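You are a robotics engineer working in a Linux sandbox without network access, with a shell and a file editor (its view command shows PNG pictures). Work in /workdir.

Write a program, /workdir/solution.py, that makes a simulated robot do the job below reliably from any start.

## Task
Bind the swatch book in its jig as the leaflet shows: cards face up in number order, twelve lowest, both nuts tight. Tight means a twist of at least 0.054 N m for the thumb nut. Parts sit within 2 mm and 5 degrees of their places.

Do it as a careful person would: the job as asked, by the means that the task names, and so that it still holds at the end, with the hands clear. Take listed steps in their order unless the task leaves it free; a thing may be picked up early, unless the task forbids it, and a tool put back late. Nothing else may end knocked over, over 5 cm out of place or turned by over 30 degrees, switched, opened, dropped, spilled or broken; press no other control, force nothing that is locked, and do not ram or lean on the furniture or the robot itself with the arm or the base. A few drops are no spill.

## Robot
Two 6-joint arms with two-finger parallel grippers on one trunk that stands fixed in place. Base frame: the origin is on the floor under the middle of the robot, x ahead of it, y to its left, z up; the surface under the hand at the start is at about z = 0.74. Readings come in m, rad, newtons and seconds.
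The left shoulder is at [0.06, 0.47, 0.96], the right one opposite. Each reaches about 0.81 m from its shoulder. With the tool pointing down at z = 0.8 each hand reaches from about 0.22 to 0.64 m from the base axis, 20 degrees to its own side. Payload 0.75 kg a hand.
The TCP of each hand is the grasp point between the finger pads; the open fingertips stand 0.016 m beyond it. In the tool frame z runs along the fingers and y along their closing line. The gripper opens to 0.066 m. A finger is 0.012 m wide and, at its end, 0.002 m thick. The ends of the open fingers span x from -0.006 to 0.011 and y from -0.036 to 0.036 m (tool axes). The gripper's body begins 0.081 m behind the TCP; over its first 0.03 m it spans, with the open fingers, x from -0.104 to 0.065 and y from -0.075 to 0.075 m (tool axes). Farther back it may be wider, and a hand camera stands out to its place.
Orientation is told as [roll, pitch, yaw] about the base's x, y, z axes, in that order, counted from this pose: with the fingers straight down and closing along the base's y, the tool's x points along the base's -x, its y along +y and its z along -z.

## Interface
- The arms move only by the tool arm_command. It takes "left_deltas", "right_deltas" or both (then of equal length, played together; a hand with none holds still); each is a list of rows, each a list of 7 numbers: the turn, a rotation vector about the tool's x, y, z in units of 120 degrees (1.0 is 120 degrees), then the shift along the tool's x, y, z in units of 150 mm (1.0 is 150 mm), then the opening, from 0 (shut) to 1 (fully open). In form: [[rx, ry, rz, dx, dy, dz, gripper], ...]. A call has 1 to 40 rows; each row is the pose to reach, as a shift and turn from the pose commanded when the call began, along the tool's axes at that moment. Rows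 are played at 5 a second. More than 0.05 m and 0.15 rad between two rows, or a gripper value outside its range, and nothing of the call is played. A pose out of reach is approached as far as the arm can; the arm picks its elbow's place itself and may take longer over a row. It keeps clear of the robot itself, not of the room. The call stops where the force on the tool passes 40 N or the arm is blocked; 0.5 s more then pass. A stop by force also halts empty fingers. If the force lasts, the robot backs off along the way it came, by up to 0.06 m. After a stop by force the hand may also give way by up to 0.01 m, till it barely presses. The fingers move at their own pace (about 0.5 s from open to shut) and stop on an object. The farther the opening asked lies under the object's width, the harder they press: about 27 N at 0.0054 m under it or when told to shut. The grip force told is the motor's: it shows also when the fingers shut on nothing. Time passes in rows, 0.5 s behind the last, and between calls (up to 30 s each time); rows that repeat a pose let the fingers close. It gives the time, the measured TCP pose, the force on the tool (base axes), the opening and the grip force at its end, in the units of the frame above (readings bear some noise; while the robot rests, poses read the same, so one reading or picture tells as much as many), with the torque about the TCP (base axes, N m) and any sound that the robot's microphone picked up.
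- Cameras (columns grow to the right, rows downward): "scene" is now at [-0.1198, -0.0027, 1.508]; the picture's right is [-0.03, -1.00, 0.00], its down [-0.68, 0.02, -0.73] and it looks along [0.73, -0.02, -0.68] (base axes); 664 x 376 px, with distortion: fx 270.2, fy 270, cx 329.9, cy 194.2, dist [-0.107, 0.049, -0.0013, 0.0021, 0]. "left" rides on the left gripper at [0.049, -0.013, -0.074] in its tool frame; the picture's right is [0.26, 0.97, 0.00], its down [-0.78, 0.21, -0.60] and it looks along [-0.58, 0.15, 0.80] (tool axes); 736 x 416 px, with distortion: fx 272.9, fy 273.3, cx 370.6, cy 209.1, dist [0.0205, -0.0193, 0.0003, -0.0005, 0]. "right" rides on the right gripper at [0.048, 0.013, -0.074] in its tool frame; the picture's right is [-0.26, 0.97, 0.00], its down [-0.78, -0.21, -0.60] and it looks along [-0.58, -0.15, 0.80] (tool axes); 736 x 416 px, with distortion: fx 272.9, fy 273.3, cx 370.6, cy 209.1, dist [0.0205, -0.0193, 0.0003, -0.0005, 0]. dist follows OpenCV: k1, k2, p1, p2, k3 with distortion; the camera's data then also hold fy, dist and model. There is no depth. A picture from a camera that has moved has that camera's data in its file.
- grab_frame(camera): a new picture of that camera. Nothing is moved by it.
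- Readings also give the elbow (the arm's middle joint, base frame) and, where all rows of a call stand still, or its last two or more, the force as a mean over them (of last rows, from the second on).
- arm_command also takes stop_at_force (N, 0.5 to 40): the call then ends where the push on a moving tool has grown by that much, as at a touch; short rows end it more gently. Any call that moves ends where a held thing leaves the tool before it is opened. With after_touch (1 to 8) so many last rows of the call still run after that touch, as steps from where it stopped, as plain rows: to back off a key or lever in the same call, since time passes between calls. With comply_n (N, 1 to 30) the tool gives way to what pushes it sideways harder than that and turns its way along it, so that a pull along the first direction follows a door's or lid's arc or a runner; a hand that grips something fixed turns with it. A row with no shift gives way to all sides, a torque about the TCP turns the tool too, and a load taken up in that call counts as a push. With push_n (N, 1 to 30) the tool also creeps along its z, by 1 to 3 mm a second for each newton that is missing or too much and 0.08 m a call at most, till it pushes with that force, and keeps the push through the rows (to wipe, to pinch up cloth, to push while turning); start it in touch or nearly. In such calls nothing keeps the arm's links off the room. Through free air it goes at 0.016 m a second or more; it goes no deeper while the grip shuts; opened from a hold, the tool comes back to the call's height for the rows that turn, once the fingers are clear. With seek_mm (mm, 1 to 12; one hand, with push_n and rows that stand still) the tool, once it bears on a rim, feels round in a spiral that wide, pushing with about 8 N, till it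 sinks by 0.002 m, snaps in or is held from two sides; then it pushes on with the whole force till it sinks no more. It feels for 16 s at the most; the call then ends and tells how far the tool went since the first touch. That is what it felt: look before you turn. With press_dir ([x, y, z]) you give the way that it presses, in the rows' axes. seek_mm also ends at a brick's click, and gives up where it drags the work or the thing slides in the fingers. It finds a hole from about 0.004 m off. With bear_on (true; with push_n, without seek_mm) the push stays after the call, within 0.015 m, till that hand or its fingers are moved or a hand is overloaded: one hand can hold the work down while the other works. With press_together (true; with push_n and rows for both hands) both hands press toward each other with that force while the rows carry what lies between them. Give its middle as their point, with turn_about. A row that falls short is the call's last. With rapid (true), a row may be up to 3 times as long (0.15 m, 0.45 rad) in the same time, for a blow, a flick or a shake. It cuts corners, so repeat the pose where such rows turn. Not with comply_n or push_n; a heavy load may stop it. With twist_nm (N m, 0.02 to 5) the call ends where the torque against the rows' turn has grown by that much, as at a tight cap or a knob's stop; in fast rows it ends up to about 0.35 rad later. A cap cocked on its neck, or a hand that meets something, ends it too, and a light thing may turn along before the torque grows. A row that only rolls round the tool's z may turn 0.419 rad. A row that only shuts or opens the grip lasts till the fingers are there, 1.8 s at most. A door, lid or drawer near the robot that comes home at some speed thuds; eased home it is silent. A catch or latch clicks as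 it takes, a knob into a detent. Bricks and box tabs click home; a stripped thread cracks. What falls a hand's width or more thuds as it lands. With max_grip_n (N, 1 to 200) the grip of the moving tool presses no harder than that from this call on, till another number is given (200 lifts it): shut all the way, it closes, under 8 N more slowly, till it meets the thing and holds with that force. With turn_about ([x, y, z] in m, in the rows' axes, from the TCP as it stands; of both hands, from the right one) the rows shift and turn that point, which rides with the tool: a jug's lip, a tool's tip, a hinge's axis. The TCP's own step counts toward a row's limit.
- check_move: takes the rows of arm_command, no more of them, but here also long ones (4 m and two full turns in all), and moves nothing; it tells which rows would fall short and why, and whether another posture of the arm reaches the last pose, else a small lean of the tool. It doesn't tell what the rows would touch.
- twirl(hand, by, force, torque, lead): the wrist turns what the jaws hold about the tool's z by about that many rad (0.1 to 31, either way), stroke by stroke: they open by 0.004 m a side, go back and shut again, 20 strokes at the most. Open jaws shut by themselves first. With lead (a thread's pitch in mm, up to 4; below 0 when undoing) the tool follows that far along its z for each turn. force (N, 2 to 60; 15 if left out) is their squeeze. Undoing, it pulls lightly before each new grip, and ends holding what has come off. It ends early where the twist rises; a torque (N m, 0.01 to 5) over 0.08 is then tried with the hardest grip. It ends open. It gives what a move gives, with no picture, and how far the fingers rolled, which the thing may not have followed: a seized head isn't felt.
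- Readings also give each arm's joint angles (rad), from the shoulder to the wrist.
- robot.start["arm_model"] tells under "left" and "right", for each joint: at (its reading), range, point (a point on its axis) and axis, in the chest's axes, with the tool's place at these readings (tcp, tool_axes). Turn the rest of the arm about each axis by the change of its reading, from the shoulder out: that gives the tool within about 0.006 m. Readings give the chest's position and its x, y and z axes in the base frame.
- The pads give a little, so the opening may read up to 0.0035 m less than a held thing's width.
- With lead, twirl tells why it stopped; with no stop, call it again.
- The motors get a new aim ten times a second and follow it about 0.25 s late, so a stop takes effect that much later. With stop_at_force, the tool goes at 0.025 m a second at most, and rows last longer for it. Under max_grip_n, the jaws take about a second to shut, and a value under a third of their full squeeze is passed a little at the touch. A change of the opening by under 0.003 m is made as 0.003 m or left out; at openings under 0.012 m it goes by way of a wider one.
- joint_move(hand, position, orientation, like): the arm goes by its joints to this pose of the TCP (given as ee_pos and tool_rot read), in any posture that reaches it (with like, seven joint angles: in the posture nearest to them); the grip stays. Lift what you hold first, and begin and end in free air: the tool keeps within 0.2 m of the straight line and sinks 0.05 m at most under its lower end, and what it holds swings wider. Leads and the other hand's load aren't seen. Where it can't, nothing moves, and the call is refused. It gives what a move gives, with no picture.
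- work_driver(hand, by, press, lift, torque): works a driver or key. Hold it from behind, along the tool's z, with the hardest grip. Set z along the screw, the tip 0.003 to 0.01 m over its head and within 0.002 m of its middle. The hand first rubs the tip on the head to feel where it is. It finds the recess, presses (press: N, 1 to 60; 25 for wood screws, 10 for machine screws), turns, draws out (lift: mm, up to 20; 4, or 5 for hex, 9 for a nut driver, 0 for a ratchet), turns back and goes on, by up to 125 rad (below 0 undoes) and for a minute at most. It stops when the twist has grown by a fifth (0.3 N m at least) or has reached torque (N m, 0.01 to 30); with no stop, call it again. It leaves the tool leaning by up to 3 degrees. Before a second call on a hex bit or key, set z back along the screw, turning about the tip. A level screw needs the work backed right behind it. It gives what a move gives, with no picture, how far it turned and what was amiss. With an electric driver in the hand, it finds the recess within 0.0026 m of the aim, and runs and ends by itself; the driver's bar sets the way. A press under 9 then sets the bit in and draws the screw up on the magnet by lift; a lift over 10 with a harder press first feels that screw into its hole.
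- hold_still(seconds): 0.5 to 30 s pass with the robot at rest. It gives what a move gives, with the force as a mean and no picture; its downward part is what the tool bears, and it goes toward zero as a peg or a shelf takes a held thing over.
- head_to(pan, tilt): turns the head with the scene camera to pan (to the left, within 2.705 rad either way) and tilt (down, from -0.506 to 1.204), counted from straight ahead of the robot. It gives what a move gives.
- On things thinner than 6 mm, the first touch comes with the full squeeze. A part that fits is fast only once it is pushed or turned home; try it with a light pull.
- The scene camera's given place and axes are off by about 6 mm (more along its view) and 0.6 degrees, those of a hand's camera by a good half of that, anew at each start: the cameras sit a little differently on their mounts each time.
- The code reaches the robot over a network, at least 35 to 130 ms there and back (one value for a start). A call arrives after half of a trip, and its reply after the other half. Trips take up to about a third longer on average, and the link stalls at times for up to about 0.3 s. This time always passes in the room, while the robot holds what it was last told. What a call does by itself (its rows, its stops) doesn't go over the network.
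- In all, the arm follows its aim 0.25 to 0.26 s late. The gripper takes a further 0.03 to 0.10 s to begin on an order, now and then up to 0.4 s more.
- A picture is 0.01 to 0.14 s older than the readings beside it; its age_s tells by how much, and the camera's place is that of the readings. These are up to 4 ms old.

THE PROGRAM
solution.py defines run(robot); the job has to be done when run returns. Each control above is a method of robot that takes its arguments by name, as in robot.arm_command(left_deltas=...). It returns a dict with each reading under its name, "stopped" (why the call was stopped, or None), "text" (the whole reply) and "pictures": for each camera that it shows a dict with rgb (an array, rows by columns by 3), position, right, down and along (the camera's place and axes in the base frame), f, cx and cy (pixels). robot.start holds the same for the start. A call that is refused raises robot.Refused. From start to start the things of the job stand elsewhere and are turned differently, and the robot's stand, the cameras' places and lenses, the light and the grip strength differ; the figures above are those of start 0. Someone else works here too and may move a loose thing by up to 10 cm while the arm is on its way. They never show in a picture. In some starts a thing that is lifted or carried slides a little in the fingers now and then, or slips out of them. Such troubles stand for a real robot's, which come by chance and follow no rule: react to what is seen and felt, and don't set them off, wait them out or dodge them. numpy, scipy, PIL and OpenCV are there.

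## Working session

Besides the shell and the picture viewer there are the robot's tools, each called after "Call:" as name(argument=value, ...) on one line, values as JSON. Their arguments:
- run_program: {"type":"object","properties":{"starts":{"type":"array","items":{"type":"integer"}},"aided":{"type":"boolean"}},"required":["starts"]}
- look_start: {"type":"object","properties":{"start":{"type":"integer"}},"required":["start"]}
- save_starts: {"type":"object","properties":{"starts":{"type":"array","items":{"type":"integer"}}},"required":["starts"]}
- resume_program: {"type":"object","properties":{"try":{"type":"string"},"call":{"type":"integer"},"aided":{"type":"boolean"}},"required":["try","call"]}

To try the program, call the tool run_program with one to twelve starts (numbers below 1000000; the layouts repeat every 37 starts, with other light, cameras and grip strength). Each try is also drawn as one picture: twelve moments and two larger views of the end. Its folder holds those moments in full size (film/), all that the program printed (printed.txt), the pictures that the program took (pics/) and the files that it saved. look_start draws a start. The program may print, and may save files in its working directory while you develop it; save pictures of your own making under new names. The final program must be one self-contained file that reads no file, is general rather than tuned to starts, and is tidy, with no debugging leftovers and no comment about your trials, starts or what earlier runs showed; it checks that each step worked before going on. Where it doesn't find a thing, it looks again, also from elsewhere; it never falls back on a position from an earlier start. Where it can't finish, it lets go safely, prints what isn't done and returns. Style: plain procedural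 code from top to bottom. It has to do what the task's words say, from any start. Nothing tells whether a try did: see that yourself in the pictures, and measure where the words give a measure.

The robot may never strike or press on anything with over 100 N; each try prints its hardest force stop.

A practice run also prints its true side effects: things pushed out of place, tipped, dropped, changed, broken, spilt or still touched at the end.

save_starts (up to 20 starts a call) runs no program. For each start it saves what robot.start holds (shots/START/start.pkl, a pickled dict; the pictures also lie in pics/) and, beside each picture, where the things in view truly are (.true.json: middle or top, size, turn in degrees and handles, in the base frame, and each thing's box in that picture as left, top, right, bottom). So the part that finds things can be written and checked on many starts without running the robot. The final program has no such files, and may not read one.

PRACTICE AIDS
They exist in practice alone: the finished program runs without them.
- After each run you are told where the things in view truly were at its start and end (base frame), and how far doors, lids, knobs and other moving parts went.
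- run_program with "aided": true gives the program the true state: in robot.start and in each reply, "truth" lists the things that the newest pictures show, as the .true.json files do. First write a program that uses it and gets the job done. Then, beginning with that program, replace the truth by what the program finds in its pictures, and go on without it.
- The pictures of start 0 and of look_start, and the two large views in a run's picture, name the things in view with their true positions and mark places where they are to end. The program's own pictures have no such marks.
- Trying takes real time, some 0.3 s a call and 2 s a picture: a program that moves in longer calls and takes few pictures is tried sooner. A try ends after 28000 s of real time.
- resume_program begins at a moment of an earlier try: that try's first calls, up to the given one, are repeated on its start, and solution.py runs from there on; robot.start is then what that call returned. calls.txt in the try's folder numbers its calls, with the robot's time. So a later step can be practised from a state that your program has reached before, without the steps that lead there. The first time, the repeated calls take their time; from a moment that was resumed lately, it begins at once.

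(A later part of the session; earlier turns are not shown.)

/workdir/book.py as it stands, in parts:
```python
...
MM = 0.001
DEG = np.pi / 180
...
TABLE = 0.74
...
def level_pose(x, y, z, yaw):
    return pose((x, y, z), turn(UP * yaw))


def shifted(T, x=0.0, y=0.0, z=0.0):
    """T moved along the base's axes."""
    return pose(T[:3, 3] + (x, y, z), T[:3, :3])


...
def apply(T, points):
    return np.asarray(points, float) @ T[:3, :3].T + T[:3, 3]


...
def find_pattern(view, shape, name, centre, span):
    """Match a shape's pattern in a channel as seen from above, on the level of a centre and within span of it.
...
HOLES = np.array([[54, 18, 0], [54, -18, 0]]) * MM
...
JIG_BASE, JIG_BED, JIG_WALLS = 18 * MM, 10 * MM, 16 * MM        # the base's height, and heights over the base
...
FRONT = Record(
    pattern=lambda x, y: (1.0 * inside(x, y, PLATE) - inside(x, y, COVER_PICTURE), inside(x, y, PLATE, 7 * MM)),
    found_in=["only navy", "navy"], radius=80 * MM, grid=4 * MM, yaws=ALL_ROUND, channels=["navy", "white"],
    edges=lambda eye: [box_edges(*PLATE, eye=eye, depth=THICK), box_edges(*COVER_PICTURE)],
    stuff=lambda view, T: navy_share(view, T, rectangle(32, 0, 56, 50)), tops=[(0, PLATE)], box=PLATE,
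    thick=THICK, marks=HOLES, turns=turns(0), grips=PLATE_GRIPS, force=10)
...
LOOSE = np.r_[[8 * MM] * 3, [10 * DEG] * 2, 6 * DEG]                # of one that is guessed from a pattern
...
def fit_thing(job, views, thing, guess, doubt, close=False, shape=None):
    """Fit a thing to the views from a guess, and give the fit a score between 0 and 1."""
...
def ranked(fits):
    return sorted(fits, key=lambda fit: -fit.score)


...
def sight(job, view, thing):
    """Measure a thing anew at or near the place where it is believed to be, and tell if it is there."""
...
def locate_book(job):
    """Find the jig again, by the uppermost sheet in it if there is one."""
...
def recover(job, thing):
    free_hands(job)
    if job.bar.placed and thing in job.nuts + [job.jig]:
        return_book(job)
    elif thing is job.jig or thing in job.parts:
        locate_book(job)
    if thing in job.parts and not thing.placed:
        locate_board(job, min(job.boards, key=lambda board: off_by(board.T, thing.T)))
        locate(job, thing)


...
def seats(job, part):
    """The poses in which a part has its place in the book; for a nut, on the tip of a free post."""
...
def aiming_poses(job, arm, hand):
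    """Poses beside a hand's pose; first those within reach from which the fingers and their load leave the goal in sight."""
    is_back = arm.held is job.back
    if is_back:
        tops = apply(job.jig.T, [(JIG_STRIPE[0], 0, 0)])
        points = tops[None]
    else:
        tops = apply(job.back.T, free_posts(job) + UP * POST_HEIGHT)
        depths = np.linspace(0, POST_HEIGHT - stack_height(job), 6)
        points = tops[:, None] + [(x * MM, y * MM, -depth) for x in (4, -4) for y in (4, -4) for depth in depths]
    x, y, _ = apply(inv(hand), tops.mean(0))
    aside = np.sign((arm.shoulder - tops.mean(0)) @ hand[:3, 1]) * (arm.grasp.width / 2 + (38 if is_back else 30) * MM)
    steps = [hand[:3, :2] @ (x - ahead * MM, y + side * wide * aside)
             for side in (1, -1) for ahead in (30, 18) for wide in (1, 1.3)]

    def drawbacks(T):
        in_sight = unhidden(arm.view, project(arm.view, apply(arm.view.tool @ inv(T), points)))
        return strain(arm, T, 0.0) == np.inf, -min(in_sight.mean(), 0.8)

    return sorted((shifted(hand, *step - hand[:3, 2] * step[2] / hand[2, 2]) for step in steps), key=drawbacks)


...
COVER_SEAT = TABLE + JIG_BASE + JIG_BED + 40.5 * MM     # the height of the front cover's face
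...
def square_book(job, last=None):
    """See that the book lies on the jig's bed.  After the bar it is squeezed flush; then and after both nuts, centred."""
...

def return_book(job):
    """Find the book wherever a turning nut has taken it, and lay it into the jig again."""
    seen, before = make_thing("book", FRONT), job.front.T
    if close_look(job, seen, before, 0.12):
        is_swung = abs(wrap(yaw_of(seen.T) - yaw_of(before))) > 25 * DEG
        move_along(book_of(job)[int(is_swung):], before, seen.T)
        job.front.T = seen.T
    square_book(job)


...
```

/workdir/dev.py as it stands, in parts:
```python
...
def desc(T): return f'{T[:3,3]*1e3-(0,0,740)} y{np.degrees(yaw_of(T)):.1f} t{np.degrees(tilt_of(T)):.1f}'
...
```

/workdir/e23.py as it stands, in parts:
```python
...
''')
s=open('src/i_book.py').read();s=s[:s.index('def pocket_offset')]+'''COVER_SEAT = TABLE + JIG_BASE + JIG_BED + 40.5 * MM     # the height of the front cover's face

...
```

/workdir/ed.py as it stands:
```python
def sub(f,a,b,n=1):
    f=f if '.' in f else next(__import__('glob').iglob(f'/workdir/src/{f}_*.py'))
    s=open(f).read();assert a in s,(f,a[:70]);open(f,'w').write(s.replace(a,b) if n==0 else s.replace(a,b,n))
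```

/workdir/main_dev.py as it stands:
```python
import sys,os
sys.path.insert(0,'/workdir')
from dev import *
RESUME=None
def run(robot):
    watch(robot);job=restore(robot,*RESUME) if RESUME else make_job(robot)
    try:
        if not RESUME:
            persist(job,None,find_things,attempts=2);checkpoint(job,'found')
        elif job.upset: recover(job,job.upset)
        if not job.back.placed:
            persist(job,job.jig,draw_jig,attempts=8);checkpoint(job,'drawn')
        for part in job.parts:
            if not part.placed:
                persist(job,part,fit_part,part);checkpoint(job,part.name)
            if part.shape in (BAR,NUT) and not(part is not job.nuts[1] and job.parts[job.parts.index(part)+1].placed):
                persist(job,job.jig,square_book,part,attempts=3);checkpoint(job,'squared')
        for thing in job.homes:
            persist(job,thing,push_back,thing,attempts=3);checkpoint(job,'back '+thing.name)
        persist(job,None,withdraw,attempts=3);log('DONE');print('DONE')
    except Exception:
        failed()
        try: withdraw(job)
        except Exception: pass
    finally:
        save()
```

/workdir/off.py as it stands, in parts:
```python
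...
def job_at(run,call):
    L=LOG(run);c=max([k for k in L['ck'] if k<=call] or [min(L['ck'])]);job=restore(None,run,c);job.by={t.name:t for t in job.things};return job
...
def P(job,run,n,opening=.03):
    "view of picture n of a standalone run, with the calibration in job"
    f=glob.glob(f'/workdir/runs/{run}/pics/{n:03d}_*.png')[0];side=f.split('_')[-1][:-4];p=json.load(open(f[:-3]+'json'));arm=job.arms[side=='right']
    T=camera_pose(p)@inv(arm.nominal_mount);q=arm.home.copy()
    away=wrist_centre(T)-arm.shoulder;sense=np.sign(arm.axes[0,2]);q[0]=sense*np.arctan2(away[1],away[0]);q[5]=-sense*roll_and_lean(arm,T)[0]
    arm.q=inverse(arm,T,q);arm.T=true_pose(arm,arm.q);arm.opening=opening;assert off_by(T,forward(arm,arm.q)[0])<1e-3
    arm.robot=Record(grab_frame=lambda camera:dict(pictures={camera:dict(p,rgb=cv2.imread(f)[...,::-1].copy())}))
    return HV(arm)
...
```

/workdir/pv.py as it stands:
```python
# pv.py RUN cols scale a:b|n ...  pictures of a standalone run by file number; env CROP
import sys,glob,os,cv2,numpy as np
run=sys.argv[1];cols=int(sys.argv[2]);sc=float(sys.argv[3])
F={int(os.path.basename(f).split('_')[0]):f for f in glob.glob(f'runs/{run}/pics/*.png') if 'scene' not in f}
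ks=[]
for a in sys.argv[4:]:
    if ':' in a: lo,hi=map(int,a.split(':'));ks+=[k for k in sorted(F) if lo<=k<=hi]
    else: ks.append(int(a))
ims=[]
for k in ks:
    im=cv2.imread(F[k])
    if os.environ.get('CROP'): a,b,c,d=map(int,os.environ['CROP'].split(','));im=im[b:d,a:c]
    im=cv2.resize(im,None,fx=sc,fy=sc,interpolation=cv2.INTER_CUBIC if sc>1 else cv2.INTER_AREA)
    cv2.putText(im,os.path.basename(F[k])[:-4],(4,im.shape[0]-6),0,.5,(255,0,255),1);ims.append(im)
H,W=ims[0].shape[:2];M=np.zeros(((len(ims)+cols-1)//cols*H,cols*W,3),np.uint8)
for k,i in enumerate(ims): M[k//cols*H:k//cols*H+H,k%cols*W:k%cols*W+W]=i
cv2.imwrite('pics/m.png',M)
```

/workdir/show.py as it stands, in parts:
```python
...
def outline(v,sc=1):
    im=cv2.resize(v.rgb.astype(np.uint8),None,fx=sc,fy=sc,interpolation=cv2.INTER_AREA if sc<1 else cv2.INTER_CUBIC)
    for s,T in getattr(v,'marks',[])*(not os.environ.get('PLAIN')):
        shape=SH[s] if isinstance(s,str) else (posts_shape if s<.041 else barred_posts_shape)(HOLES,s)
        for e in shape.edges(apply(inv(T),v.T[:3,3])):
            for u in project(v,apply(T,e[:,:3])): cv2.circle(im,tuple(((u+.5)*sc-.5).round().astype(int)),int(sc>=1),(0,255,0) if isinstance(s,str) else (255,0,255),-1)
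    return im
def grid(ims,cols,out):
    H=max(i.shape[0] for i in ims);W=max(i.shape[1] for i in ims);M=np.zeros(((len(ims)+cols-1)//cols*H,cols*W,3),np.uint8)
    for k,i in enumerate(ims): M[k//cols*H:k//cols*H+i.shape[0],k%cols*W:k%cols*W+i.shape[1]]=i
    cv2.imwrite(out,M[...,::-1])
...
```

```bash
cd /workdir && cat src/a_head.py src/d_shapes.py
```

```text
"""Bind the swatch book in its jig: back cover, cards 12 to 1, front cover, spine bar, two thumb nuts.

Lengths are in metres and poses are 4 x 4 matrices in the base frame.  A flat part's frame lies in the
middle of its upper face, with x toward the spine and z up.
"""
import contextlib
import itertools
from types import SimpleNamespace

import cv2
import numpy as np
from scipy.linalg import block_diag
from scipy.optimize import least_squares, linear_sum_assignment
from scipy.spatial.transform import Rotation

MM = 0.001
DEG = np.pi / 180
UP = np.array([0.0, 0.0, 1.0])
TABLE = 0.74


class Record(SimpleNamespace):
    """Named values; two records are equal only if they are the same."""
    __eq__, __ne__, __hash__ = object.__eq__, object.__ne__, object.__hash__


class Trouble(Exception):
    """A step cannot be finished."""


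class Lost(Trouble):
    """A thing is nowhere on the table."""


class Moved(Trouble):
    """A thing was found, but not quite where the plan has it."""


MISHAPS = (Trouble, ValueError)                 # a degenerate fit or plan raises the latter


# ---------------------------------------------------------------- geometry

inv = np.linalg.inv
norm = np.linalg.norm


def turn(vector):
    return cv2.Rodrigues(np.asarray(vector, float))[0]


def turn_vector(R):
    return Rotation.from_matrix(R).as_rotvec()


def pose(place=(0, 0, 0), R=np.eye(3)):
    T = np.eye(4)
    T[:3, :3], T[:3, 3] = R, place
    return T


def level_pose(x, y, z, yaw):
    return pose((x, y, z), turn(UP * yaw))


def shifted(T, x=0.0, y=0.0, z=0.0):
    """T moved along the base's axes."""
    return pose(T[:3, 3] + (x, y, z), T[:3, :3])


def nudged(T, step):
    """T moved by step[:3] and turned about its own origin by step[3:], both in the base's axes."""
    return pose(T[:3, 3] + step[:3], turn(step[3:6]) @ T[:3, :3])


def difference(A, B):
    """The step that nudges B into A."""
    return np.r_[A[:3, 3] - B[:3, 3], turn_vector(A[:3, :3] @ B[:3, :3].T)]


def apply(T, points):
    return np.asarray(points, float) @ T[:3, :3].T + T[:3, 3]


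def unit(v):
    return v / np.maximum(norm(v, axis=-1, keepdims=True), 1e-12)


def wrap(angle):
    return (angle + np.pi) % (2 * np.pi) - np.pi


def yaw_of(T):
    return np.arctan2(T[1, 0], T[0, 0])


def tilt_of(T):
    return np.arccos(np.clip(abs(T[2, 2]), 0, 1))


def turn_onto(a, b):
    """The shortest turn that takes direction a to direction b, as a vector."""
    axis = np.cross(a, b)
    return unit(axis) * np.arctan2(norm(axis), a @ b)


# ---------------------------------------------------------------- the things of the job

LENGTH, WIDTH, THICK = 130 * MM, 56 * MM, 3 * MM                # of cards and covers
HOLES = np.array([[54, 18, 0], [54, -18, 0]]) * MM
HOLE_RADIUS = 3.25 * MM
POST_HEIGHT, POST_RADIUS = 50 * MM, 2.5 * MM
BAR_THICK, NUT_HEIGHT, NUT_RADIUS = 4 * MM, 10 * MM, 7.5 * MM
JIG_BASE, JIG_BED, JIG_WALLS = 18 * MM, 10 * MM, 16 * MM        # the base's height, and heights over the base
BOARD_TOP, RAIL_TOP = TABLE + 6 * MM, TABLE + 14 * MM
ON_RAILS = RAIL_TOP + THICK

# Rectangles in a part's frame: x from, x to, y from, y to.
PLATE = np.array([-LENGTH, LENGTH, -WIDTH, WIDTH]) / 2
SWATCH = np.array([-37, 39, -23.2, 12.8]) * MM
COVER_PICTURE = np.array([-56.5, 0, -20.4, 20.4]) * MM
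BAR_PLATE = np.array([-9, 9, -28, 28]) * MM
BAR_EDGE = np.array([-2, 2, -28, 28]) * MM
JIG_PLATE = np.array([-85, 85, -60, 60]) * MM
JIG_STRIPE = np.array([76, 81, -34, 34]) * MM


def inside(x, y, box, margin=0.0):
    return (x > box[0] - margin) & (x < box[1] + margin) & (y > box[2] - margin) & (y < box[3] + margin)


def hole_edges(holes):
    return np.vstack([ring_edge(hole, HOLE_RADIUS, 16) for hole in holes])


def nut_edges(eye):
    return [cylinder_edges(-UP * 0.3 * MM, NUT_RADIUS, NUT_HEIGHT - 0.6 * MM, eye, 32),
            ring_edge(np.zeros(3), NUT_RADIUS - 0.5 * MM, 32), ring_edge(np.zeros(3), POST_RADIUS + 0.2 * MM, 16)]


def lying_nut_edges(eye):
    """The outline of a lying nut's round side; its faces mirror the room and hardly show."""
    angles = np.arctan2(eye[2] + NUT_RADIUS, eye[1]) + np.linspace(-80, 80, 9) * DEG
    arc = (NUT_RADIUS - 0.3 * MM) * np.stack([0 * angles, np.cos(angles), np.sin(angles)], 1) - UP * NUT_RADIUS
    corners = np.vstack([arc + (4.5 * MM, 0, 0), arc[::-1] - (4.5 * MM, 0, 0)])
    return [np.vstack([line_edge(a, b, 1 * MM) for a, b in zip(corners, np.roll(corners, -1, 0))])]


def post_edges(eye, posts=HOLES, stack=0.0):
    """The outline of the back cover's posts above a stack of that height."""
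    height = POST_HEIGHT - 0.5 * MM
    return np.vstack([cylinder_edges(post + UP * height, POST_RADIUS, height - stack, eye, 12) for post in posts])


def stripe_edges(eye):
    """The outline of the jig's red stripe, as far as the wall beside it leaves it in sight."""
    edges, share = box_edges(*JIG_STRIPE, spacing=2 * MM), JIG_WALLS / max(eye[2], 2 * JIG_WALLS)
    shown_from = (73 * MM - eye[0] * share) / (1 - share)
    return edges[(edges[:, 0] > shown_from) & (shown_from < JIG_STRIPE[1] - 1.5 * MM)]


def card_pattern(x, y):
    ink = inside(x, y, SWATCH) * np.interp(x, SWATCH[:2] * (1, -0.4), (0.3, 0.7))
    ink += 0.25 * inside(x, y, np.array([-61, -44, -14, 9]) * MM)
    return 0.4 + 0.6 * inside(x, y, PLATE) - ink, inside(x, y, PLATE, 7 * MM)


def jig_pattern(x, y):
    counts = inside(x, y, JIG_PLATE, 12 * MM) & ~inside(x, y, PLATE, 4 * MM)
    return 0.4 * inside(x, y, JIG_PLATE) + inside(x, y, JIG_STRIPE), counts


def bar_pattern(x, y):
    return inside(x, y, BAR_PLATE) * 1.0, inside(x, y, BAR_PLATE, 4 * MM) & (np.hypot(x, abs(y) - 18 * MM) > 4 * MM)


def nut_pattern(x, y):
    r = np.hypot(x, y)
    return (r < NUT_RADIUS) * np.where(r < 3 * MM, 0.6, 1.0), r < NUT_RADIUS + 6 * MM


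def finger_shape(opening):
    edges = np.vstack([line_edge(b, a, 2 * MM) for a, b in FINGER_EDGES + (0, opening / 2, 0)])
    return Record(channels=["dark"], edges=lambda eye: [np.vstack([edges, flipped(edges) * (1, -1, 1, 1, -1, 1)])])


def posts_shape(posts, stack):
    return Record(channels=["colour"], edges=lambda eye: [post_edges(eye, posts, stack)])


def barred_posts_shape(posts, stack):
    """The bar on the posts, in the back cover's frame.  Brass hardly shows on brass, so its holes stand for them."""
    def rims(eye):
        rings = [(post, ring_edge(post + UP * stack, HOLE_RADIUS, 40)) for post in posts]
        return np.vstack([ring[unit(ring[:, :2] - post[:2]) @ unit((eye - post)[:2]) > -0.35] for post, ring in rings])

    outline = box_edges(*BAR_PLATE + HOLES[0, 0] * np.array([1, 1, 0, 0]), z=stack)
    return Record(channels=["colour", "dark"], edges=lambda eye: [outline, rims(eye)])


def brass_share(view, T, box, tinge=-0.02):
    """How much of a rectangle looks like brass: yellow, or agleam with at least such a tinge of yellow."""
    brass, dark = (patch(view, name, T, box) for name in ("brass", "dark"))
    return ((brass > 0.25) | ((dark < 0.2) & (brass > tinge))).sum() / max(len(brass), 1)


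def nut_brass(view, T):
    """How much a nut's face looks like brass about its hole; a white gleam must outshine what is around it."""
    around = np.percentile(np.r_[patch(view, "white", T, rectangle(0, 0, 44, 44)), 0], 75)
    ring = [rectangle(x, y, 3, 3) for x, y in ((5, 0), (0, 5), (-5, 0), (0, -5))]
    brass, dark, white = (np.hstack([patch(view, name, T, box) for box in ring]) for name in ("brass", "dark", "white"))
    agleam = ((dark < 0.2) & (brass > 0.1)) | ((dark < 0.3) & (brass > -0.02) & (white > around + 0.1))
    return ((brass > 0.25) | agleam).sum() / max(len(brass), 1)


def lone_brass(view, T):
    """How much a lying nut's place looks like brass with none beside it."""
    middle = T @ pose(-UP * NUT_RADIUS)
    beside = [brass_share(view, middle, rectangle(14 * np.cos(yaw), 14 * np.sin(yaw), 5, 5)) for yaw in ALL_ROUND[::3]]
    return brass_share(view, middle, rectangle(0, 0, 7, 9), 0.1) * min(1.0, 1.15 - 1.5 * np.mean(beside))


def navy_share(view, T, box):
    navy = patch(view, "navy", T, box)
    return (navy > 0.15).sum() / max(len(navy), 1)


def corners_of(shape):
    return np.array([(x, y, z) for x in shape.box[:2] for y in shape.box[2:] for z in (0, -shape.thick)])


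def rectangle(x, y, length, width):
    return np.array([x - length / 2, x + length / 2, y - width / 2, y + width / 2]) * MM


def grip(x, y, yaw, width, depths, cost=0.0, firm=True, inset=0, room=10, slant=0):
    """Where the fingers go on a part, the camera's side, and how deep under its face they may go, the best first.

    Only a firm grip serves to put the part into the book.  The tips go on by the inset; room is how much wider they open.
    The hand slants toward the part's x.
    """
    return Record(at=np.array([x, y, 0.0]) * MM, yaw=yaw * DEG, width=width * MM, depths=np.array(depths) * MM, cost=cost,
                  firm=firm, inset=inset * MM, opening=min((width + room) * MM, FULL_OPENING),
                  slant=turn((0, slant * DEG, 0)))


def turns(*yaws, pitches=(0,), depth=0.0):
    """Turns by some yaws and pitches about a point at a depth under a part's face."""
    return [level_pose(0, 0, -depth, yaw * DEG) @ pose(R=turn((0, pitch * DEG, 0))) @ pose(UP * depth)
            for yaw in yaws for pitch in pitches]


# A shape is found by its pattern (values, and where they count) in some channels, on a grid and at some yaws.  It is
# fitted by one set of edges for each of its channels, and known by its stuff.  Its tops are rectangles at some heights.
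# A part is lined up by its marks, and may be put down after any of its turns.
ALL_ROUND = np.arange(0, 360, 15) * DEG
PLATE_GRIPS = [grip(x, 0, 0, 56, (6, 4.5, 3), abs(x - 25) / 40) for x in (25, 10, -5, -25)]
CARD = Record(
    pattern=card_pattern, found_in=["white"], radius=80 * MM, grid=4 * MM, yaws=ALL_ROUND, channels=["white"],
    edges=lambda eye: [np.vstack([box_edges(*PLATE), flipped(hole_edges(HOLES)),
                                  flipped(box_edges(*SWATCH, spacing=5 * MM))])],
    stuff=lambda view, T: 1.0, tops=[(0, PLATE)], box=PLATE, thick=THICK, marks=HOLES, turns=turns(0),
    grips=PLATE_GRIPS, force=10)
FRONT = Record(
    pattern=lambda x, y: (1.0 * inside(x, y, PLATE) - inside(x, y, COVER_PICTURE), inside(x, y, PLATE, 7 * MM)),
    found_in=["only navy", "navy"], radius=80 * MM, grid=4 * MM, yaws=ALL_ROUND, channels=["navy", "white"],
    edges=lambda eye: [box_edges(*PLATE, eye=eye, depth=THICK), box_edges(*COVER_PICTURE)],
    stuff=lambda view, T: navy_share(view, T, rectangle(32, 0, 56, 50)), tops=[(0, PLATE)], box=PLATE,
    thick=THICK, marks=HOLES, turns=turns(0), grips=PLATE_GRIPS, force=10)
BACK = Record(
    pattern=lambda x, y: (1.0 * inside(x, y, PLATE), inside(x, y, PLATE, 10 * MM)),
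    found_in=["only navy", "navy"], radius=84 * MM, grid=4 * MM, yaws=ALL_ROUND[:12], channels=["navy", "colour"],
    edges=lambda eye: [box_edges(*PLATE, eye=eye, depth=THICK), post_edges(eye)],
    stuff=lambda view, T: navy_share(view, T, 0.9 * PLATE) ** 2,
    tops=[(0, PLATE)] + [(z * MM, rectangle(54, y, 5, 5)) for y in (18, -18) for z in (20, 35, 50)],
    box=PLATE, thick=THICK, marks=np.array([(x, y, 0) for x in PLATE[:2] for y in PLATE[2:]]), turns=turns(0),
    grips=[grip(54, 0, yaw, 41, (-28, -36), 0, yaw == 0, 12, 22) for yaw in (0, 180)]
    + [grip(54, y, yaw, 5, (-30, -38), 1.5, False, 12, 18) for y in (18, -18) for yaw in range(0, 360, 30)]
    + [grip(x, 0, yaw, 56, (6, 4.5, 3), 5 - x / 20, False) for x in (20, 5, -10, -25) for yaw in (0, 180)], force=20)
BAR = Record(
    pattern=bar_pattern, found_in=["brass", "dark", "gleam"], radius=35 * MM, grid=2 * MM, yaws=ALL_ROUND[:12],
    channels=["colour", "colour"],
    edges=lambda eye: [box_edges(*BAR_PLATE, eye=eye, depth=BAR_THICK, spacing=2 * MM), hole_edges(HOLES * (0, 1, 0))],
    stuff=lambda view, T: brass_share(view, T, 0.85 * BAR_PLATE), tops=[(0, BAR_PLATE)], box=BAR_PLATE, thick=BAR_THICK,
    marks=HOLES * (0, 1, 0), turns=turns(0, 180),
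    grips=[grip(0, y, yaw, 18, (5, 4, 2.5), abs(y) / 8, room=14) for y in (0, 10, -10, 20, -20) for yaw in (90, 270)]
    + [grip(0, 0, yaw, 56, (5, 4, 2.5), 1.5, False) for yaw in (0, 180)], force=20)
STANDING_BAR = Record(                          # the shut fingers go down beside it to push it over
    radius=35 * MM, channels=["colour"], edges=lambda eye: [box_edges(*BAR_EDGE, eye=eye, depth=18 * MM, spacing=2 * MM)],
    stuff=lambda view, T: brass_share(view, T, 0.85 * BAR_EDGE, 0.1), tops=[(0, BAR_EDGE)], box=BAR_EDGE, thick=18 * MM,
    grips=[grip(x, 0, yaw, 0, (6,), room=0) for x in (13, -13) for yaw in (0, 90, 180, 270)])
NUT = Record(
    pattern=nut_pattern, found_in=["brass", "dark", "white"], radius=14 * MM, grid=1 * MM, yaws=[0.0],
    channels=["colour"] * 3, edges=nut_edges, stuff=nut_brass,
    tops=[(0, rectangle(0, 0, a, b)) for a, b in ((14, 6), (11, 11), (6, 14))], box=rectangle(0, 0, 14, 14),
    thick=NUT_HEIGHT, marks=np.zeros((1, 3)), turns=turns(*range(0, 360, 45)),
    grips=[grip(0, 0, yaw, 14, (7.5, 6, 4.5), room=14) for yaw in range(0, 360, 20)], force=15)
LYING_NUT = Record(                             # it is put down so steeply that it tips onto its face
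    radius=14 * MM, channels=["colour"], edges=lying_nut_edges, tops=[(0, rectangle(0, 0, 10, 12))],
    stuff=lone_brass, box=rectangle(0, 0, 10, 14), thick=2 * NUT_RADIUS,
    turns=turns(*range(0, 360, 45), pitches=(65, -65), depth=NUT_RADIUS),
    grips=[grip(0, 0, yaw, 14, (12.5,), room=14) for yaw in (0, 180)]
    + [grip(0, 0, yaw, 10, (10,), 3) for yaw in (90, 270)], force=15)
JIG = Record(
    pattern=jig_pattern, found_in=["red"], radius=120 * MM, grid=4 * MM, yaws=np.arange(0, 360, 10) * DEG,
    channels=["red", "red"], edges=lambda eye: [box_edges(*JIG_PLATE, eye=eye, depth=JIG_BASE), stripe_edges(eye)],
    stuff=lambda view, T: 1.0, box=JIG_PLATE, thick=JIG_BASE,
    tops=[(0, JIG_PLATE), (JIG_BED, rectangle(0, 0, 130, 48))]
    + [(JIG_WALLS, rectangle(x, 0, 5, 68)) for x in (69.5, -69.5)]
    + [(JIG_WALLS, rectangle(x, y, 14, 4)) for x in (60, -60) for y in (32, -32)],
    grips=[grip(x, 0, yaw, 48, (-1.5,), abs(x) / 30, room=18) for x in (0, 20, -20, 35, -35) for yaw in (0, 180)],
    force=200)
BOOK_GRIPS = [grip(25, 0, yaw, 56, (depth,), 42 - depth) for depth in (42, 34) for yaw in (0, 180)]     # by the front cover
JIG_ENDS = [[grip(69.5 * end, y, yaw, 5, (-11.5,), (y + slant) / 20, room=18, slant=slant * end)    # on the end walls
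             for y in (0, 12, 22) for yaw in (90, 270) for slant in (0, 10, 20)] for end in (1, -1)]
JIG_PUSHES = [grip(0, 72, 90, 60, (10,), room=0)]   # both fingers in front of the jig
SLOTS = np.array([150, 82]) * MM                # from card to card on a board
RAILS = [(x + side * 45, y) for x in (75, -75) for y in (123, 41, -41, -123) for side in (1, -1)]
SHORT_RAILS = [(x, y) for x, y in RAILS if y < 100] + [(53, 123), (97, 123)]     # of the board with the covers
LEAFLET = Record(tops=[(z * MM, rectangle(0, -z / 4 - 50, 340, 100)) for z in (40, 80, 120, 160, 240)], radius=0.25)


def board_shape(rails):
    box = rectangle(0, 0, 300, 322)
    return Record(
        tops=[(0, box)] + [(RAIL_TOP - BOARD_TOP, rectangle(x, y, 8, 44)) for x, y in rails], box=box, radius=0.23,
        channels=["red"], edges=lambda eye: [box_edges(*box, eye=eye, depth=BOARD_TOP - TABLE, spacing=6 * MM)],
        grips=[grip(x, y, yaw, 8, (-2,), abs(x) / 30, room=18) for x, y in rails for yaw in (90, 270)], force=200)
```

```bash
cd /workdir && python3 pv.py 044_start303 4 0.55 1195:1306 && python3 -c "
import cv2;print(cv2.imread('pics/m.png').shape)"
```

```text
(1145, 1620, 3)
```

View /workdir/pics/m.png

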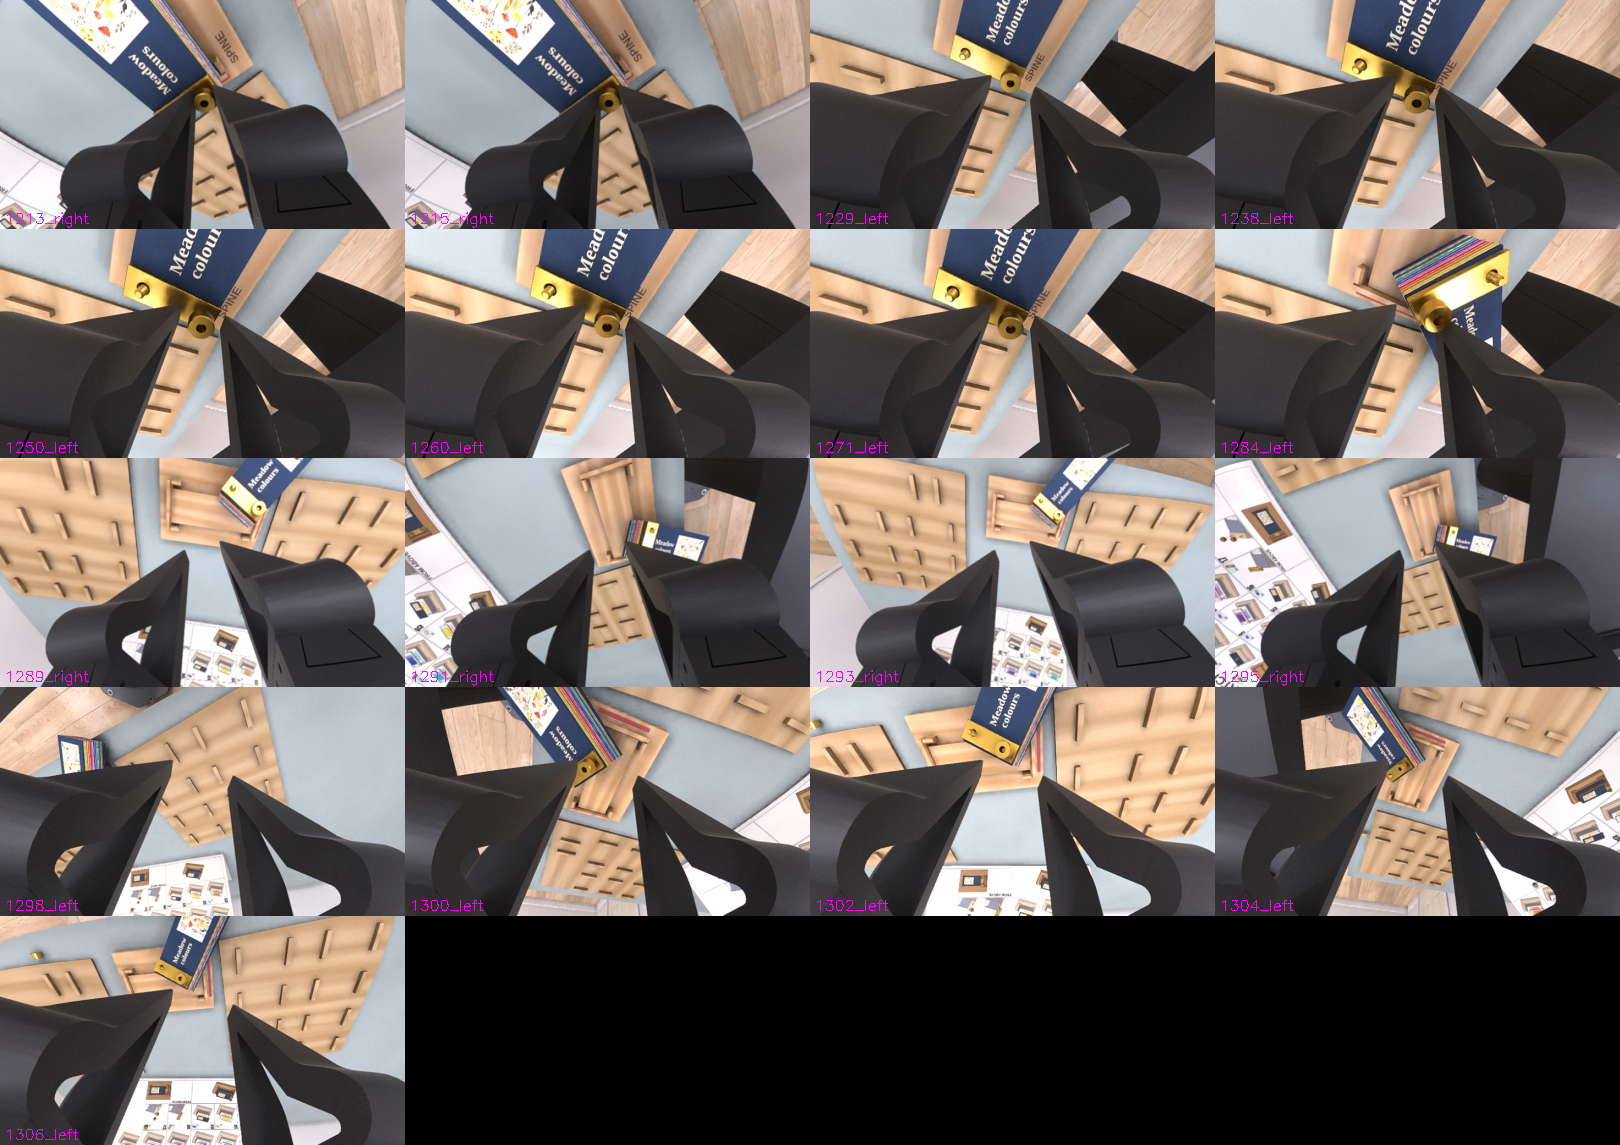

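```bash
cd /workdir && sh build.sh && cat off.py && grep -n "def find_pattern" -A42 src/c_vision.py && grep -n "def view_pose" -A14 src/*.py
```

```text
# offline replay helpers
from show import *
import dev
dev.log=lambda *a:None
_L={}
def LOG(run):
    if run not in _L: _L.clear();_L[run]=pickle.load(open(f'/workdir/runs/{run}/log.pkl','rb'))
    return _L[run]
def job_at(run,call):
    L=LOG(run);c=max([k for k in L['ck'] if k<=call] or [min(L['ck'])]);job=restore(None,run,c);job.by={t.name:t for t in job.things};return job
def V(run,k): return load_view(LOG(run)['views'][k])
def replay(job,run,ks,f,*a):
    vs=[V(run,k) for k in ks];it=iter(vs);VIEWS.append(dict(marks=[]))
    book.travel=lambda *a:None;book.hand_view=lambda arm:next(it)
    return f(job,*a),vs
import glob,json
VIEWS.append(dict(marks=[]))
def P(job,run,n,opening=.03):
    "view of picture n of a standalone run, with the calibration in job"
    f=glob.glob(f'/workdir/runs/{run}/pics/{n:03d}_*.png')[0];side=f.split('_')[-1][:-4];p=json.load(open(f[:-3]+'json'));arm=job.arms[side=='right']
    T=camera_pose(p)@inv(arm.nominal_mount);q=arm.home.copy()
    away=wrist_centre(T)-arm.shoulder;sense=np.sign(arm.axes[0,2]);q[0]=sense*np.arctan2(away[1],away[0]);q[5]=-sense*roll_and_lean(arm,T)[0]
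    arm.q=inverse(arm,T,q);arm.T=true_pose(arm,arm.q);arm.opening=opening;assert off_by(T,forward(arm,arm.q)[0])<1e-3
    arm.robot=Record(grab_frame=lambda camera:dict(pictures={camera:dict(p,rgb=cv2.imread(f)[...,::-1].copy())}))
    return HV(arm)
HV=book.hand_view
def preplay(job,run,ns,f,*a,opening=.03):
    it=iter(ns);vs=[];book.travel=lambda *a:None
    def hv(arm): vs.append(P(job,run,next(it),opening));return vs[-1]
    book.hand_view=hv;return f(job,*a),vs
87:def find_pattern(view, shape, name, centre, span):
88-    """Match a shape's pattern in a channel as seen from above, on the level of a centre and within span of it.
89-
90-    Gives the poses that match, the best first.
91-    """
92-    grid, yaws = shape.grid, shape.yaws
93-    half = int(shape.radius / grid) + 1
94-    xs, ys = (centre[k] + grid * np.arange(-int(span / grid) - half, int(span / grid) + half + 1) for k in (0, 1))
95-    pixels = project(view, np.stack(np.broadcast_arrays(xs[:, None], ys[None], centre[2]), -1))
96-    seen = unhidden(view, pixels).astype(np.float32)
97-    image = sample(channel(view, name), pixels) * seen
98-    u, v = np.mgrid[-half:half + 1, -half:half + 1] * grid
99-    scores = []
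100-    for yaw in yaws:
101-        value, weight = shape.pattern(u * np.cos(yaw) + v * np.sin(yaw), v * np.cos(yaw) - u * np.sin(yaw))
102-        n, a, aa, b, bb, ab = (cv2.matchTemplate(i, (weight * k).astype(np.float32), cv2.TM_CCORR) for i, k in (
103-            (seen, 1), (image, 1), (image * image, 1), (seen, value), (seen, value * value), (image, value)))
104-        n = np.maximum(n, 1.0)
105-        spread = (aa - a * a / n + n * CONTRAST ** 2) * (bb - b * b / n + n * 0.003)
106-        scores.append((ab - a * b / n) / np.sqrt(np.maximum(spread, 1e-9)) * np.minimum(1, n / weight.sum() / 0.5))
107-    best, which = np.max(scores, 0), np.argmax(scores, 0)
108-    size = 2 * (half // 3) + 1
109-    peaks = np.argwhere((best == cv2.dilate(best, np.ones((size, size)))) & (best > 0.3))
110-    return [level_pose(xs[i + half], ys[j + half], centre[2], yaws[which[i, j]])
111-            for i, j in sorted(peaks, key=lambda peak: -best[tuple(peak)])]
112-
113-
114-def line_edge(a, b, spacing=3 * MM):
115-    """Points and directions along an edge.  Seen from the camera, the higher values lie to an edge's left."""
116-    a, b = np.asarray(a, float), np.asarray(b, float)
117-    count = max(2, int(norm(b - a) / spacing))
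118-    return np.hstack([a + (np.arange(count)[:, None] + 0.5) / count * (b - a), np.tile(unit(b - a), (count, 1))])
119-
120-
121-def ring_edge(centre, radius, count):
122-    angle = np.linspace(0, 2 * np.pi, count, endpoint=False)[:, None]
123-    out = np.hstack([np.cos(angle), np.sin(angle), 0 * angle])
124-    return np.hstack([centre + radius * out, np.cross(UP, out)])
125-
126-
127-def cylinder_edges(top, radius, height, eye, count):
128-    """The outline of an upright cylinder as seen from an eye."""
129-    ring, down = ring_edge(top, radius, count), UP * height
src/e_survey.py:10:def view_pose(arm, point, yaw, distance, lean=(0, 0, 0)):
src/e_survey.py-11-    """A pose from which the hand's camera sees a point clear of the fingers."""
src/e_survey.py-12-    R = turn(lean) @ turn(UP * yaw) @ FINGERS_DOWN
src/e_survey.py-13-    return leant_into_reach(arm, pose(point - R @ (0.049 - 0.36 * distance, 0, distance - 0.074), R), np.asarray(point))
src/e_survey.py-14-
src/e_survey.py-15-
src/e_survey.py-16-def swatch_colour(view, T):
src/e_survey.py-17-    """A card's swatch as a share of its white; None if too little of it is in sight."""
src/e_survey.py-18-    swatch, face = (patch(view, "colour", T, box) for box in (rectangle(12, -5, 48, 30), rectangle(15, 0, 70, 53)))
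src/e_survey.py-19-    return np.median(swatch, 0) / np.percentile(face, 85, axis=0) if len(swatch) > 100 else None
src/e_survey.py-20-
src/e_survey.py-21-
src/e_survey.py-22-def colour_miss(colour, swatch):
src/e_survey.py-23-    """How far a colour is from a swatch, whatever the exposure has done to its depth."""
src/e_survey.py-24-    return norm(colour - swatch ** np.linspace(0.9, 2.6, 18)[:, None], axis=1).min()
```

```bash
cd /workdir && cat > t41.py <<'E'
from off import *
run='044_start303';job=job_at(run,9999)
T=level_pose(.381,-.042,TABLE+JIG_BASE,88*DEG);job.jig.T=T;job.back.T=shifted(T,z=.013)
for k,p in enumerate(job.parts[:15]): p.T=seats(job,p)[0];p.placed=True
for n in job.nuts: n.T=None
ims=[];spine=apply(job.back.T,HOLES.mean(0));vs=[]
for n in (1289,1291,1293,1295,1300,1302,1304,1306):
    v=P(job,run,n,.032);vs.append(v)
    gs=[g for name in FRONT.found_in for g in find_pattern(v,FRONT,name,(*spine[:2],COVER_SEAT+3*MM),.1)[:3]]
    fits=ranked(fit_thing(job,[v],job.front,g,LOOSE,True) for g in gs)
    print(n,[(round(f.score,2),desc(f.T)) for f in fits[:2]])
    if fits: v.marks=[('FRONT',fits[0].T)]
    ims.append(outline(v,1)[:260,130:610])
grid(ims,4,'pics/m.png')
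E
python3 t41.py
```

```text
1289 [(np.float64(0.2), '[344.52   4.77  71.16] y-178.5 t5.0'), (np.float64(0.18), '[345.05   6.6   69.4 ] y-177.5 t5.5')]
1291 [(np.float64(0.19), '[298.55  18.39  72.84] y-30.3 t2.3'), (np.float64(0.11), '[348.61  22.87  71.52] y-135.7 t0.8')]
1293 [(np.float64(0.47), '[304.8   13.8   76.31] y-31.1 t8.9'), (np.float64(0.28), '[338.26  -3.72  72.45] y149.3 t2.0')]
1295 [(np.float64(0.17), '[310.42  10.77  75.12] y-30.2 t5.7'), (np.float64(0.12), '[348.14  23.44  71.71] y-134.2 t2.3')]
1300 [(np.float64(0.2), '[346.16  40.15  68.76] y-133.8 t6.5'), (np.float64(0.18), '[286.86  36.94  69.69] y-45.3 t1.0')]
1302 [(np.float64(0.42), '[340.6   -0.22  76.86] y147.5 t6.7'), (np.float64(0.22), '[339.81  -7.5   65.53] y134.5 t3.0')]
1304 [(np.float64(0.23), '[288.19 -18.33  73.44] y49.3 t6.0'), (np.float64(0.23), '[293.97 -22.22  72.81] y49.7 t5.2')]
1306 [(np.float64(0.59), '[283.04  29.6   71.63] y-33.4 t5.3'), (np.float64(0.57), '[287.82  27.16  66.39] y-32.7 t10.3')]
```

```bash
cd /workdir && python3 - <<'E'
from ed import sub
s=open('src/i_book.py').read()
i=s.index('def return_book');open('src/i_book.py','w').write(s[:i].rstrip('\n')+'\n\n\n')
sub('i','''    """Poses beside a hand's pose; first those within reach from which the fingers and their load leave the goal in sight."""''','''    """Poses beside a hand's pose; first those in reach from which the fingers and their load leave the goal in sight."""''')
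sub('h','''    if job.bar.placed and thing in job.nuts + [job.jig]:
        return_book(job)
    elif thing is job.jig or thing in job.parts:
        locate_book(job)
''','''    if thing is job.jig or thing in job.parts:
        locate_book(job)
    if job.bar.placed and thing in job.nuts:
        square_book(job)
''')
E
sh build.sh; cat build.sh; awk 'length>124' src/*.py; tail -c 300 src/i_book.py; python3 -m pyflakes book.py 2>/dev/null | head; cp main_dev.py solution.py; python3 -c "import solution"; cat l.sh lg.sh tr.sh
```

```text
cd /workdir; cat src/[a-z]_*.py | sed -e :a -e '/^\n*$/{$d;N;ba' -e '}' > book.py
OLES.mean(0)]) < 1.25 * MM
        may_rest = (count or last is not job.bar) and (centred or count > 2 or last not in (job.bar, job.nuts[1]))
        if may_rest and not is_out(job, step):
            return
        shift_book(job, step)
    raise Trouble("the book does not go down into the jig")


# l.sh RUN [from] [count]
grep -v '^ ' runs/$1/log.txt | grep -vE 'settle|lower|rollback' | sed 's/  */ /g; s/ r[0-9]* v/ v/' | cut -c1-${W:-170} | tail -n +${2:-1} | head -${3:-60}
# lg.sh run [from-pattern]
f=$(ls -d runs/$1*|head -1)/log.txt; grep -v '^ ' $f | sed -n "/${2:-CHECKPOINT found}/,\$p" | sed 's/  */ /g' | cut -c1-${3:-170}
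# tr.sh run [before] [width]: the lines before each trouble
f=$(ls -d runs/$1*|head -1)/log.txt; grep -v '^ ' $f | grep -v CHECKPOINT | sed 's/  */ /g; s/ true .*//; s/stopped in row . (.* hand): //; s/; the commanded.*//' | grep -B${2:-3} --no-group-separator -E 'TROUBLE|Error|book.Trouble' | cut -c1-${3:-130}
```

Call:
run_program(starts=[301,303])

```text
start 301: the program ran to its end; ended at 1652 s after 1178 calls; force stops 0; side effects: none; picture: runs/046_start301/film.png
truly, at the start (base frame, m): binding jig middle [0.485, 0.01, 0.757], turned -90.0 degrees; back cover middle [0.669, -0.375, 0.774], turned -1.0 degrees; lemon yellow swatch card middle [0.525, 0.24, 0.755], turned -85.0 degrees; ochre swatch card middle [0.432, -0.171, 0.755], turned -91.0 degrees; orange swatch card middle [0.347, 0.374, 0.755], turned -85.0 degrees; scarlet swatch card middle [0.606, 0.248, 0.755], turned -85.0 degrees; rose swatch card middle [0.511, -0.323, 0.755], turned -91.0 degrees; violet swatch card middle [0.429, 0.382, 0.755], turned -85.0 degrees; ultramarine swatch card middle [0.429, -0.321, 0.755], turned -91.0 degrees; turquoise swatch card middle [0.511, 0.389, 0.755], turned -85.0 degrees; sap green swatch card middle [0.361, 0.225, 0.755], turned -85.0 degrees; burnt sienna swatch card middle [0.514, -0.173, 0.755], turned -91.0 degrees; slate grey swatch card middle [0.592, 0.397, 0.755], turned -85.0 degrees; lamp black swatch card middle [0.443, 0.232, 0.755], turned -85.0 degrees; front cover middle [0.596, -0.174, 0.755], turned -91.0 degrees; spine bar middle [0.33, -0.23, 0.748], turned -178.0 degrees
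truly, at the end (base frame, m): binding jig middle [0.484, 0.044, 0.757], turned -80.0 degrees; back cover middle [0.483, 0.045, 0.795], turned -79.0 degrees; lemon yellow swatch card middle [0.484, 0.045, 0.804], turned -79.0 degrees; ochre swatch card middle [0.483, 0.045, 0.801], turned -79.0 degrees; orange swatch card middle [0.483, 0.045, 0.798], turned -79.0 degrees; scarlet swatch card middle [0.484, 0.045, 0.795], turned -79.0 degrees; rose swatch card middle [0.483, 0.045, 0.793], turned -79.0 degrees; violet swatch card middle [0.483, 0.045, 0.79], turned -79.0 degrees; ultramarine swatch card middle [0.484, 0.045, 0.787], turned -79.0 degrees; turquoise swatch card middle [0.483, 0.045, 0.784], turned -79.0 degrees; sap green swatch card middle [0.483, 0.045, 0.781], turned -79.0 degrees; burnt sienna swatch card middle [0.483, 0.045, 0.778], turned -79.0 degrees; slate grey swatch card middle [0.483, 0.045, 0.775], turned -79.0 degrees; lamp black swatch card middle [0.483, 0.045, 0.772], turned -79.0 degrees; front cover middle [0.484, 0.045, 0.807], turned -78.0 degrees; spine bar middle [0.473, 0.098, 0.811], turned 100.0 degrees
stopped in row 5 (left hand): the held thing left the tool; trying again
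the spine bar does not go into its place; trying again
the spine bar does not lie in its place; trying again
DONE

start 303: the program ran to its end; ended at 1433 s after 900 calls; force stops 9, the hardest at 50 N; side effects: swatch bar is still touched; swatch nut0 is still touched; picture: runs/046_start303/film.png
truly, at the start (base frame, m): binding jig middle [0.485, -0.04, 0.757], turned -90.0 degrees; back cover middle [0.669, -0.363, 0.77], turned 71.0 degrees; lemon yellow swatch card middle [0.514, 0.151, 0.755], turned -86.0 degrees; ochre swatch card middle [0.431, -0.249, 0.755], turned -93.0 degrees; orange swatch card middle [0.34, 0.289, 0.755], turned -86.0 degrees; scarlet swatch card middle [0.596, 0.156, 0.755], turned -86.0 degrees; rose swatch card middle [0.506, -0.403, 0.755], turned -93.0 degrees; violet swatch card middle [0.422, 0.295, 0.755], turned -86.0 degrees; ultramarine swatch card middle [0.424, -0.399, 0.755], turned -93.0 degrees; turquoise swatch card middle [0.504, 0.3, 0.755], turned -86.0 degrees; sap green swatch card middle [0.351, 0.14, 0.755], turned -86.0 degrees; burnt sienna swatch card middle [0.513, -0.253, 0.755], turned -93.0 degrees; slate grey swatch card middle [0.586, 0.306, 0.755], turned -86.0 degrees; lamp black swatch card middle [0.432, 0.145, 0.755], turned -86.0 degrees; front cover middle [0.595, -0.257, 0.755], turned -93.0 degrees; spine bar middle [0.358, -0.434, 0.748], turned 12.0 degrees
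truly, at the end (base frame, m): binding jig middle [0.423, -0.107, 0.757], turned -87.0 degrees; back cover middle [0.333, -0.229, 0.773], turned 90.0 degrees; lemon yellow swatch card middle [0.331, -0.228, 0.784], turned 91.0 degrees; ochre swatch card middle [0.332, -0.228, 0.781], turned 91.0 degrees; orange swatch card middle [0.331, -0.228, 0.778], turned 91.0 degrees; scarlet swatch card middle [0.332, -0.228, 0.775], turned 91.0 degrees; rose swatch card middle [0.331, -0.228, 0.772], turned 91.0 degrees; violet swatch card middle [0.332, -0.228, 0.769], turned 91.0 degrees; ultramarine swatch card middle [0.332, -0.228, 0.766], turned 91.0 degrees; turquoise swatch card middle [0.332, -0.228, 0.763], turned 91.0 degrees; sap green swatch card middle [0.331, -0.228, 0.76], turned 91.0 degrees; burnt sienna swatch card middle [0.331, -0.228, 0.757], turned 91.0 degrees; slate grey swatch card middle [0.333, -0.228, 0.755], turned 91.0 degrees; lamp black swatch card middle [0.332, -0.228, 0.751], turned 91.0 degrees; front cover middle [0.331, -0.228, 0.787], turned 91.0 degrees; spine bar middle [0.332, -0.282, 0.79], turned -89.0 degrees
stopped in row 7 (left hand): the held thing left the tool; trying again
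stopped in row 7 (left hand): the held thing left the tool; trying again
the first nut sits askew in the fingers; trying again
the jig is not where it was; trying again
stopped in row 11 (right hand): the force on the tool passed its limit at 44 N (the readings are from after the stop); trying again
stopped in row 4 (right hand): the force on the tool passed its limit at 43 N (the readings are from after the stop); trying again
stopped in row 4 (right hand): the force on the tool passed its limit at 45 N (the readings are from after the stop); trying again
stopped in row 4 (right hand): the force on the tool passed its limit at 49 N (the readings are from after the stop); trying again
stopped in row 4 (right hand): the force on the tool passed its limit at 49 N (the readings are from after the stop); trying again
stopped in row 4 (right hand): the force on the tool passed its limit at 42 N (the readings are from after the stop); trying again
stopped in row 4 (right hand): the force on the tool passed its limit at 50 N (the readings are from after the stop); trying again
book.Trouble: stopped in row 4 (right hand): the force on the tool passed its limit at 42 N (the readings are from after the stop)
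```

```bash
cd /workdir && grep -n "CHECKPOINT\|TROUBLE" runs/046_start303/log.txt | cut -c1-150 | tail -50
```

```text
22:[186 379s r324 v87] CHECKPOINT found real 324s
36:[225 452s r375 v95] CHECKPOINT drawn real 375s
55:[273 530s r444 v104] CHECKPOINT back cover real 444s
68:[305 572s r496 v109] CHECKPOINT card 12 real 496s
74:[315 588s r510 v111] TROUBLE stopped in row 7 (left hand): the held thing left the tool; trying again
75:[315 588s r510 v111] CHECKPOINT upset real 510s
97:[383 686s r614 v128] CHECKPOINT card 11 real 614s
110:[414 728s r665 v133] CHECKPOINT card 10 real 665s
122:[438 764s r716 v138] CHECKPOINT card 9 real 716s
134:[466 800s r772 v143] CHECKPOINT card 8 real 772s
152:[513 860s r864 v150] CHECKPOINT card 7 real 864s
164:[538 897s r913 v155] CHECKPOINT card 6 real 913s
176:[564 935s r969 v160] CHECKPOINT card 5 real 969s
188:[588 971s r1033 v165] CHECKPOINT card 4 real 1033s
194:[598 986s r1047 v167] TROUBLE stopped in row 7 (left hand): the held thing left the tool; trying again
195:[598 986s r1047 v167] CHECKPOINT upset real 1047s
211:[642 1057s r1116 v179] CHECKPOINT card 3 real 1116s
223:[667 1091s r1168 v184] CHECKPOINT card 2 real 1168s
235:[688 1124s r1209 v189] CHECKPOINT card 1 real 1209s
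257:[740 1195s r1424 v198] CHECKPOINT front cover real 1424s
269:[767 1233s r1509 v203] CHECKPOINT spine bar real 1509s
286:[795 1281s r1626 v208] CHECKPOINT squared real 1626s
294:[807 1301s r1645 v211] TROUBLE the first nut sits askew in the fingers; trying again
295:[807 1301s r1645 v211] CHECKPOINT upset real 1645s
326:[872 1394s r1885 v227] TROUBLE the jig is not where it was; trying again
327:[872 1394s r1885 v227] CHECKPOINT upset real 1885s
329:[876 1402s r1989 v227] TROUBLE stopped in row 11 (right hand): the force on the tool passed its limit at 44 N (the readings are from after the sto
330:[876 1402s r1989 v227] CHECKPOINT upset real 1989s
332:[879 1406s r2033 v227] TROUBLE stopped in row 4 (right hand): the force on the tool passed its limit at 43 N (the readings are from after the stop
333:[879 1406s r2033 v227] CHECKPOINT upset real 2033s
335:[882 1410s r2076 v227] TROUBLE stopped in row 4 (right hand): the force on the tool passed its limit at 45 N (the readings are from after the stop
336:[882 1410s r2076 v227] CHECKPOINT upset real 2076s
338:[885 1414s r2111 v227] TROUBLE stopped in row 4 (right hand): the force on the tool passed its limit at 49 N (the readings are from after the stop
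339:[885 1414s r2111 v227] CHECKPOINT upset real 2111s
341:[888 1418s r2148 v227] TROUBLE stopped in row 4 (right hand): the force on the tool passed its limit at 49 N (the readings are from after the stop
342:[888 1418s r2148 v227] CHECKPOINT upset real 2148s
344:[891 1422s r2188 v227] TROUBLE stopped in row 4 (right hand): the force on the tool passed its limit at 42 N (the readings are from after the stop
345:[891 1422s r2188 v227] CHECKPOINT upset real 2188s
347:[894 1426s r2222 v227] TROUBLE stopped in row 4 (right hand): the force on the tool passed its limit at 50 N (the readings are from after the stop
348:[894 1426s r2222 v227] CHECKPOINT upset real 2222s
```

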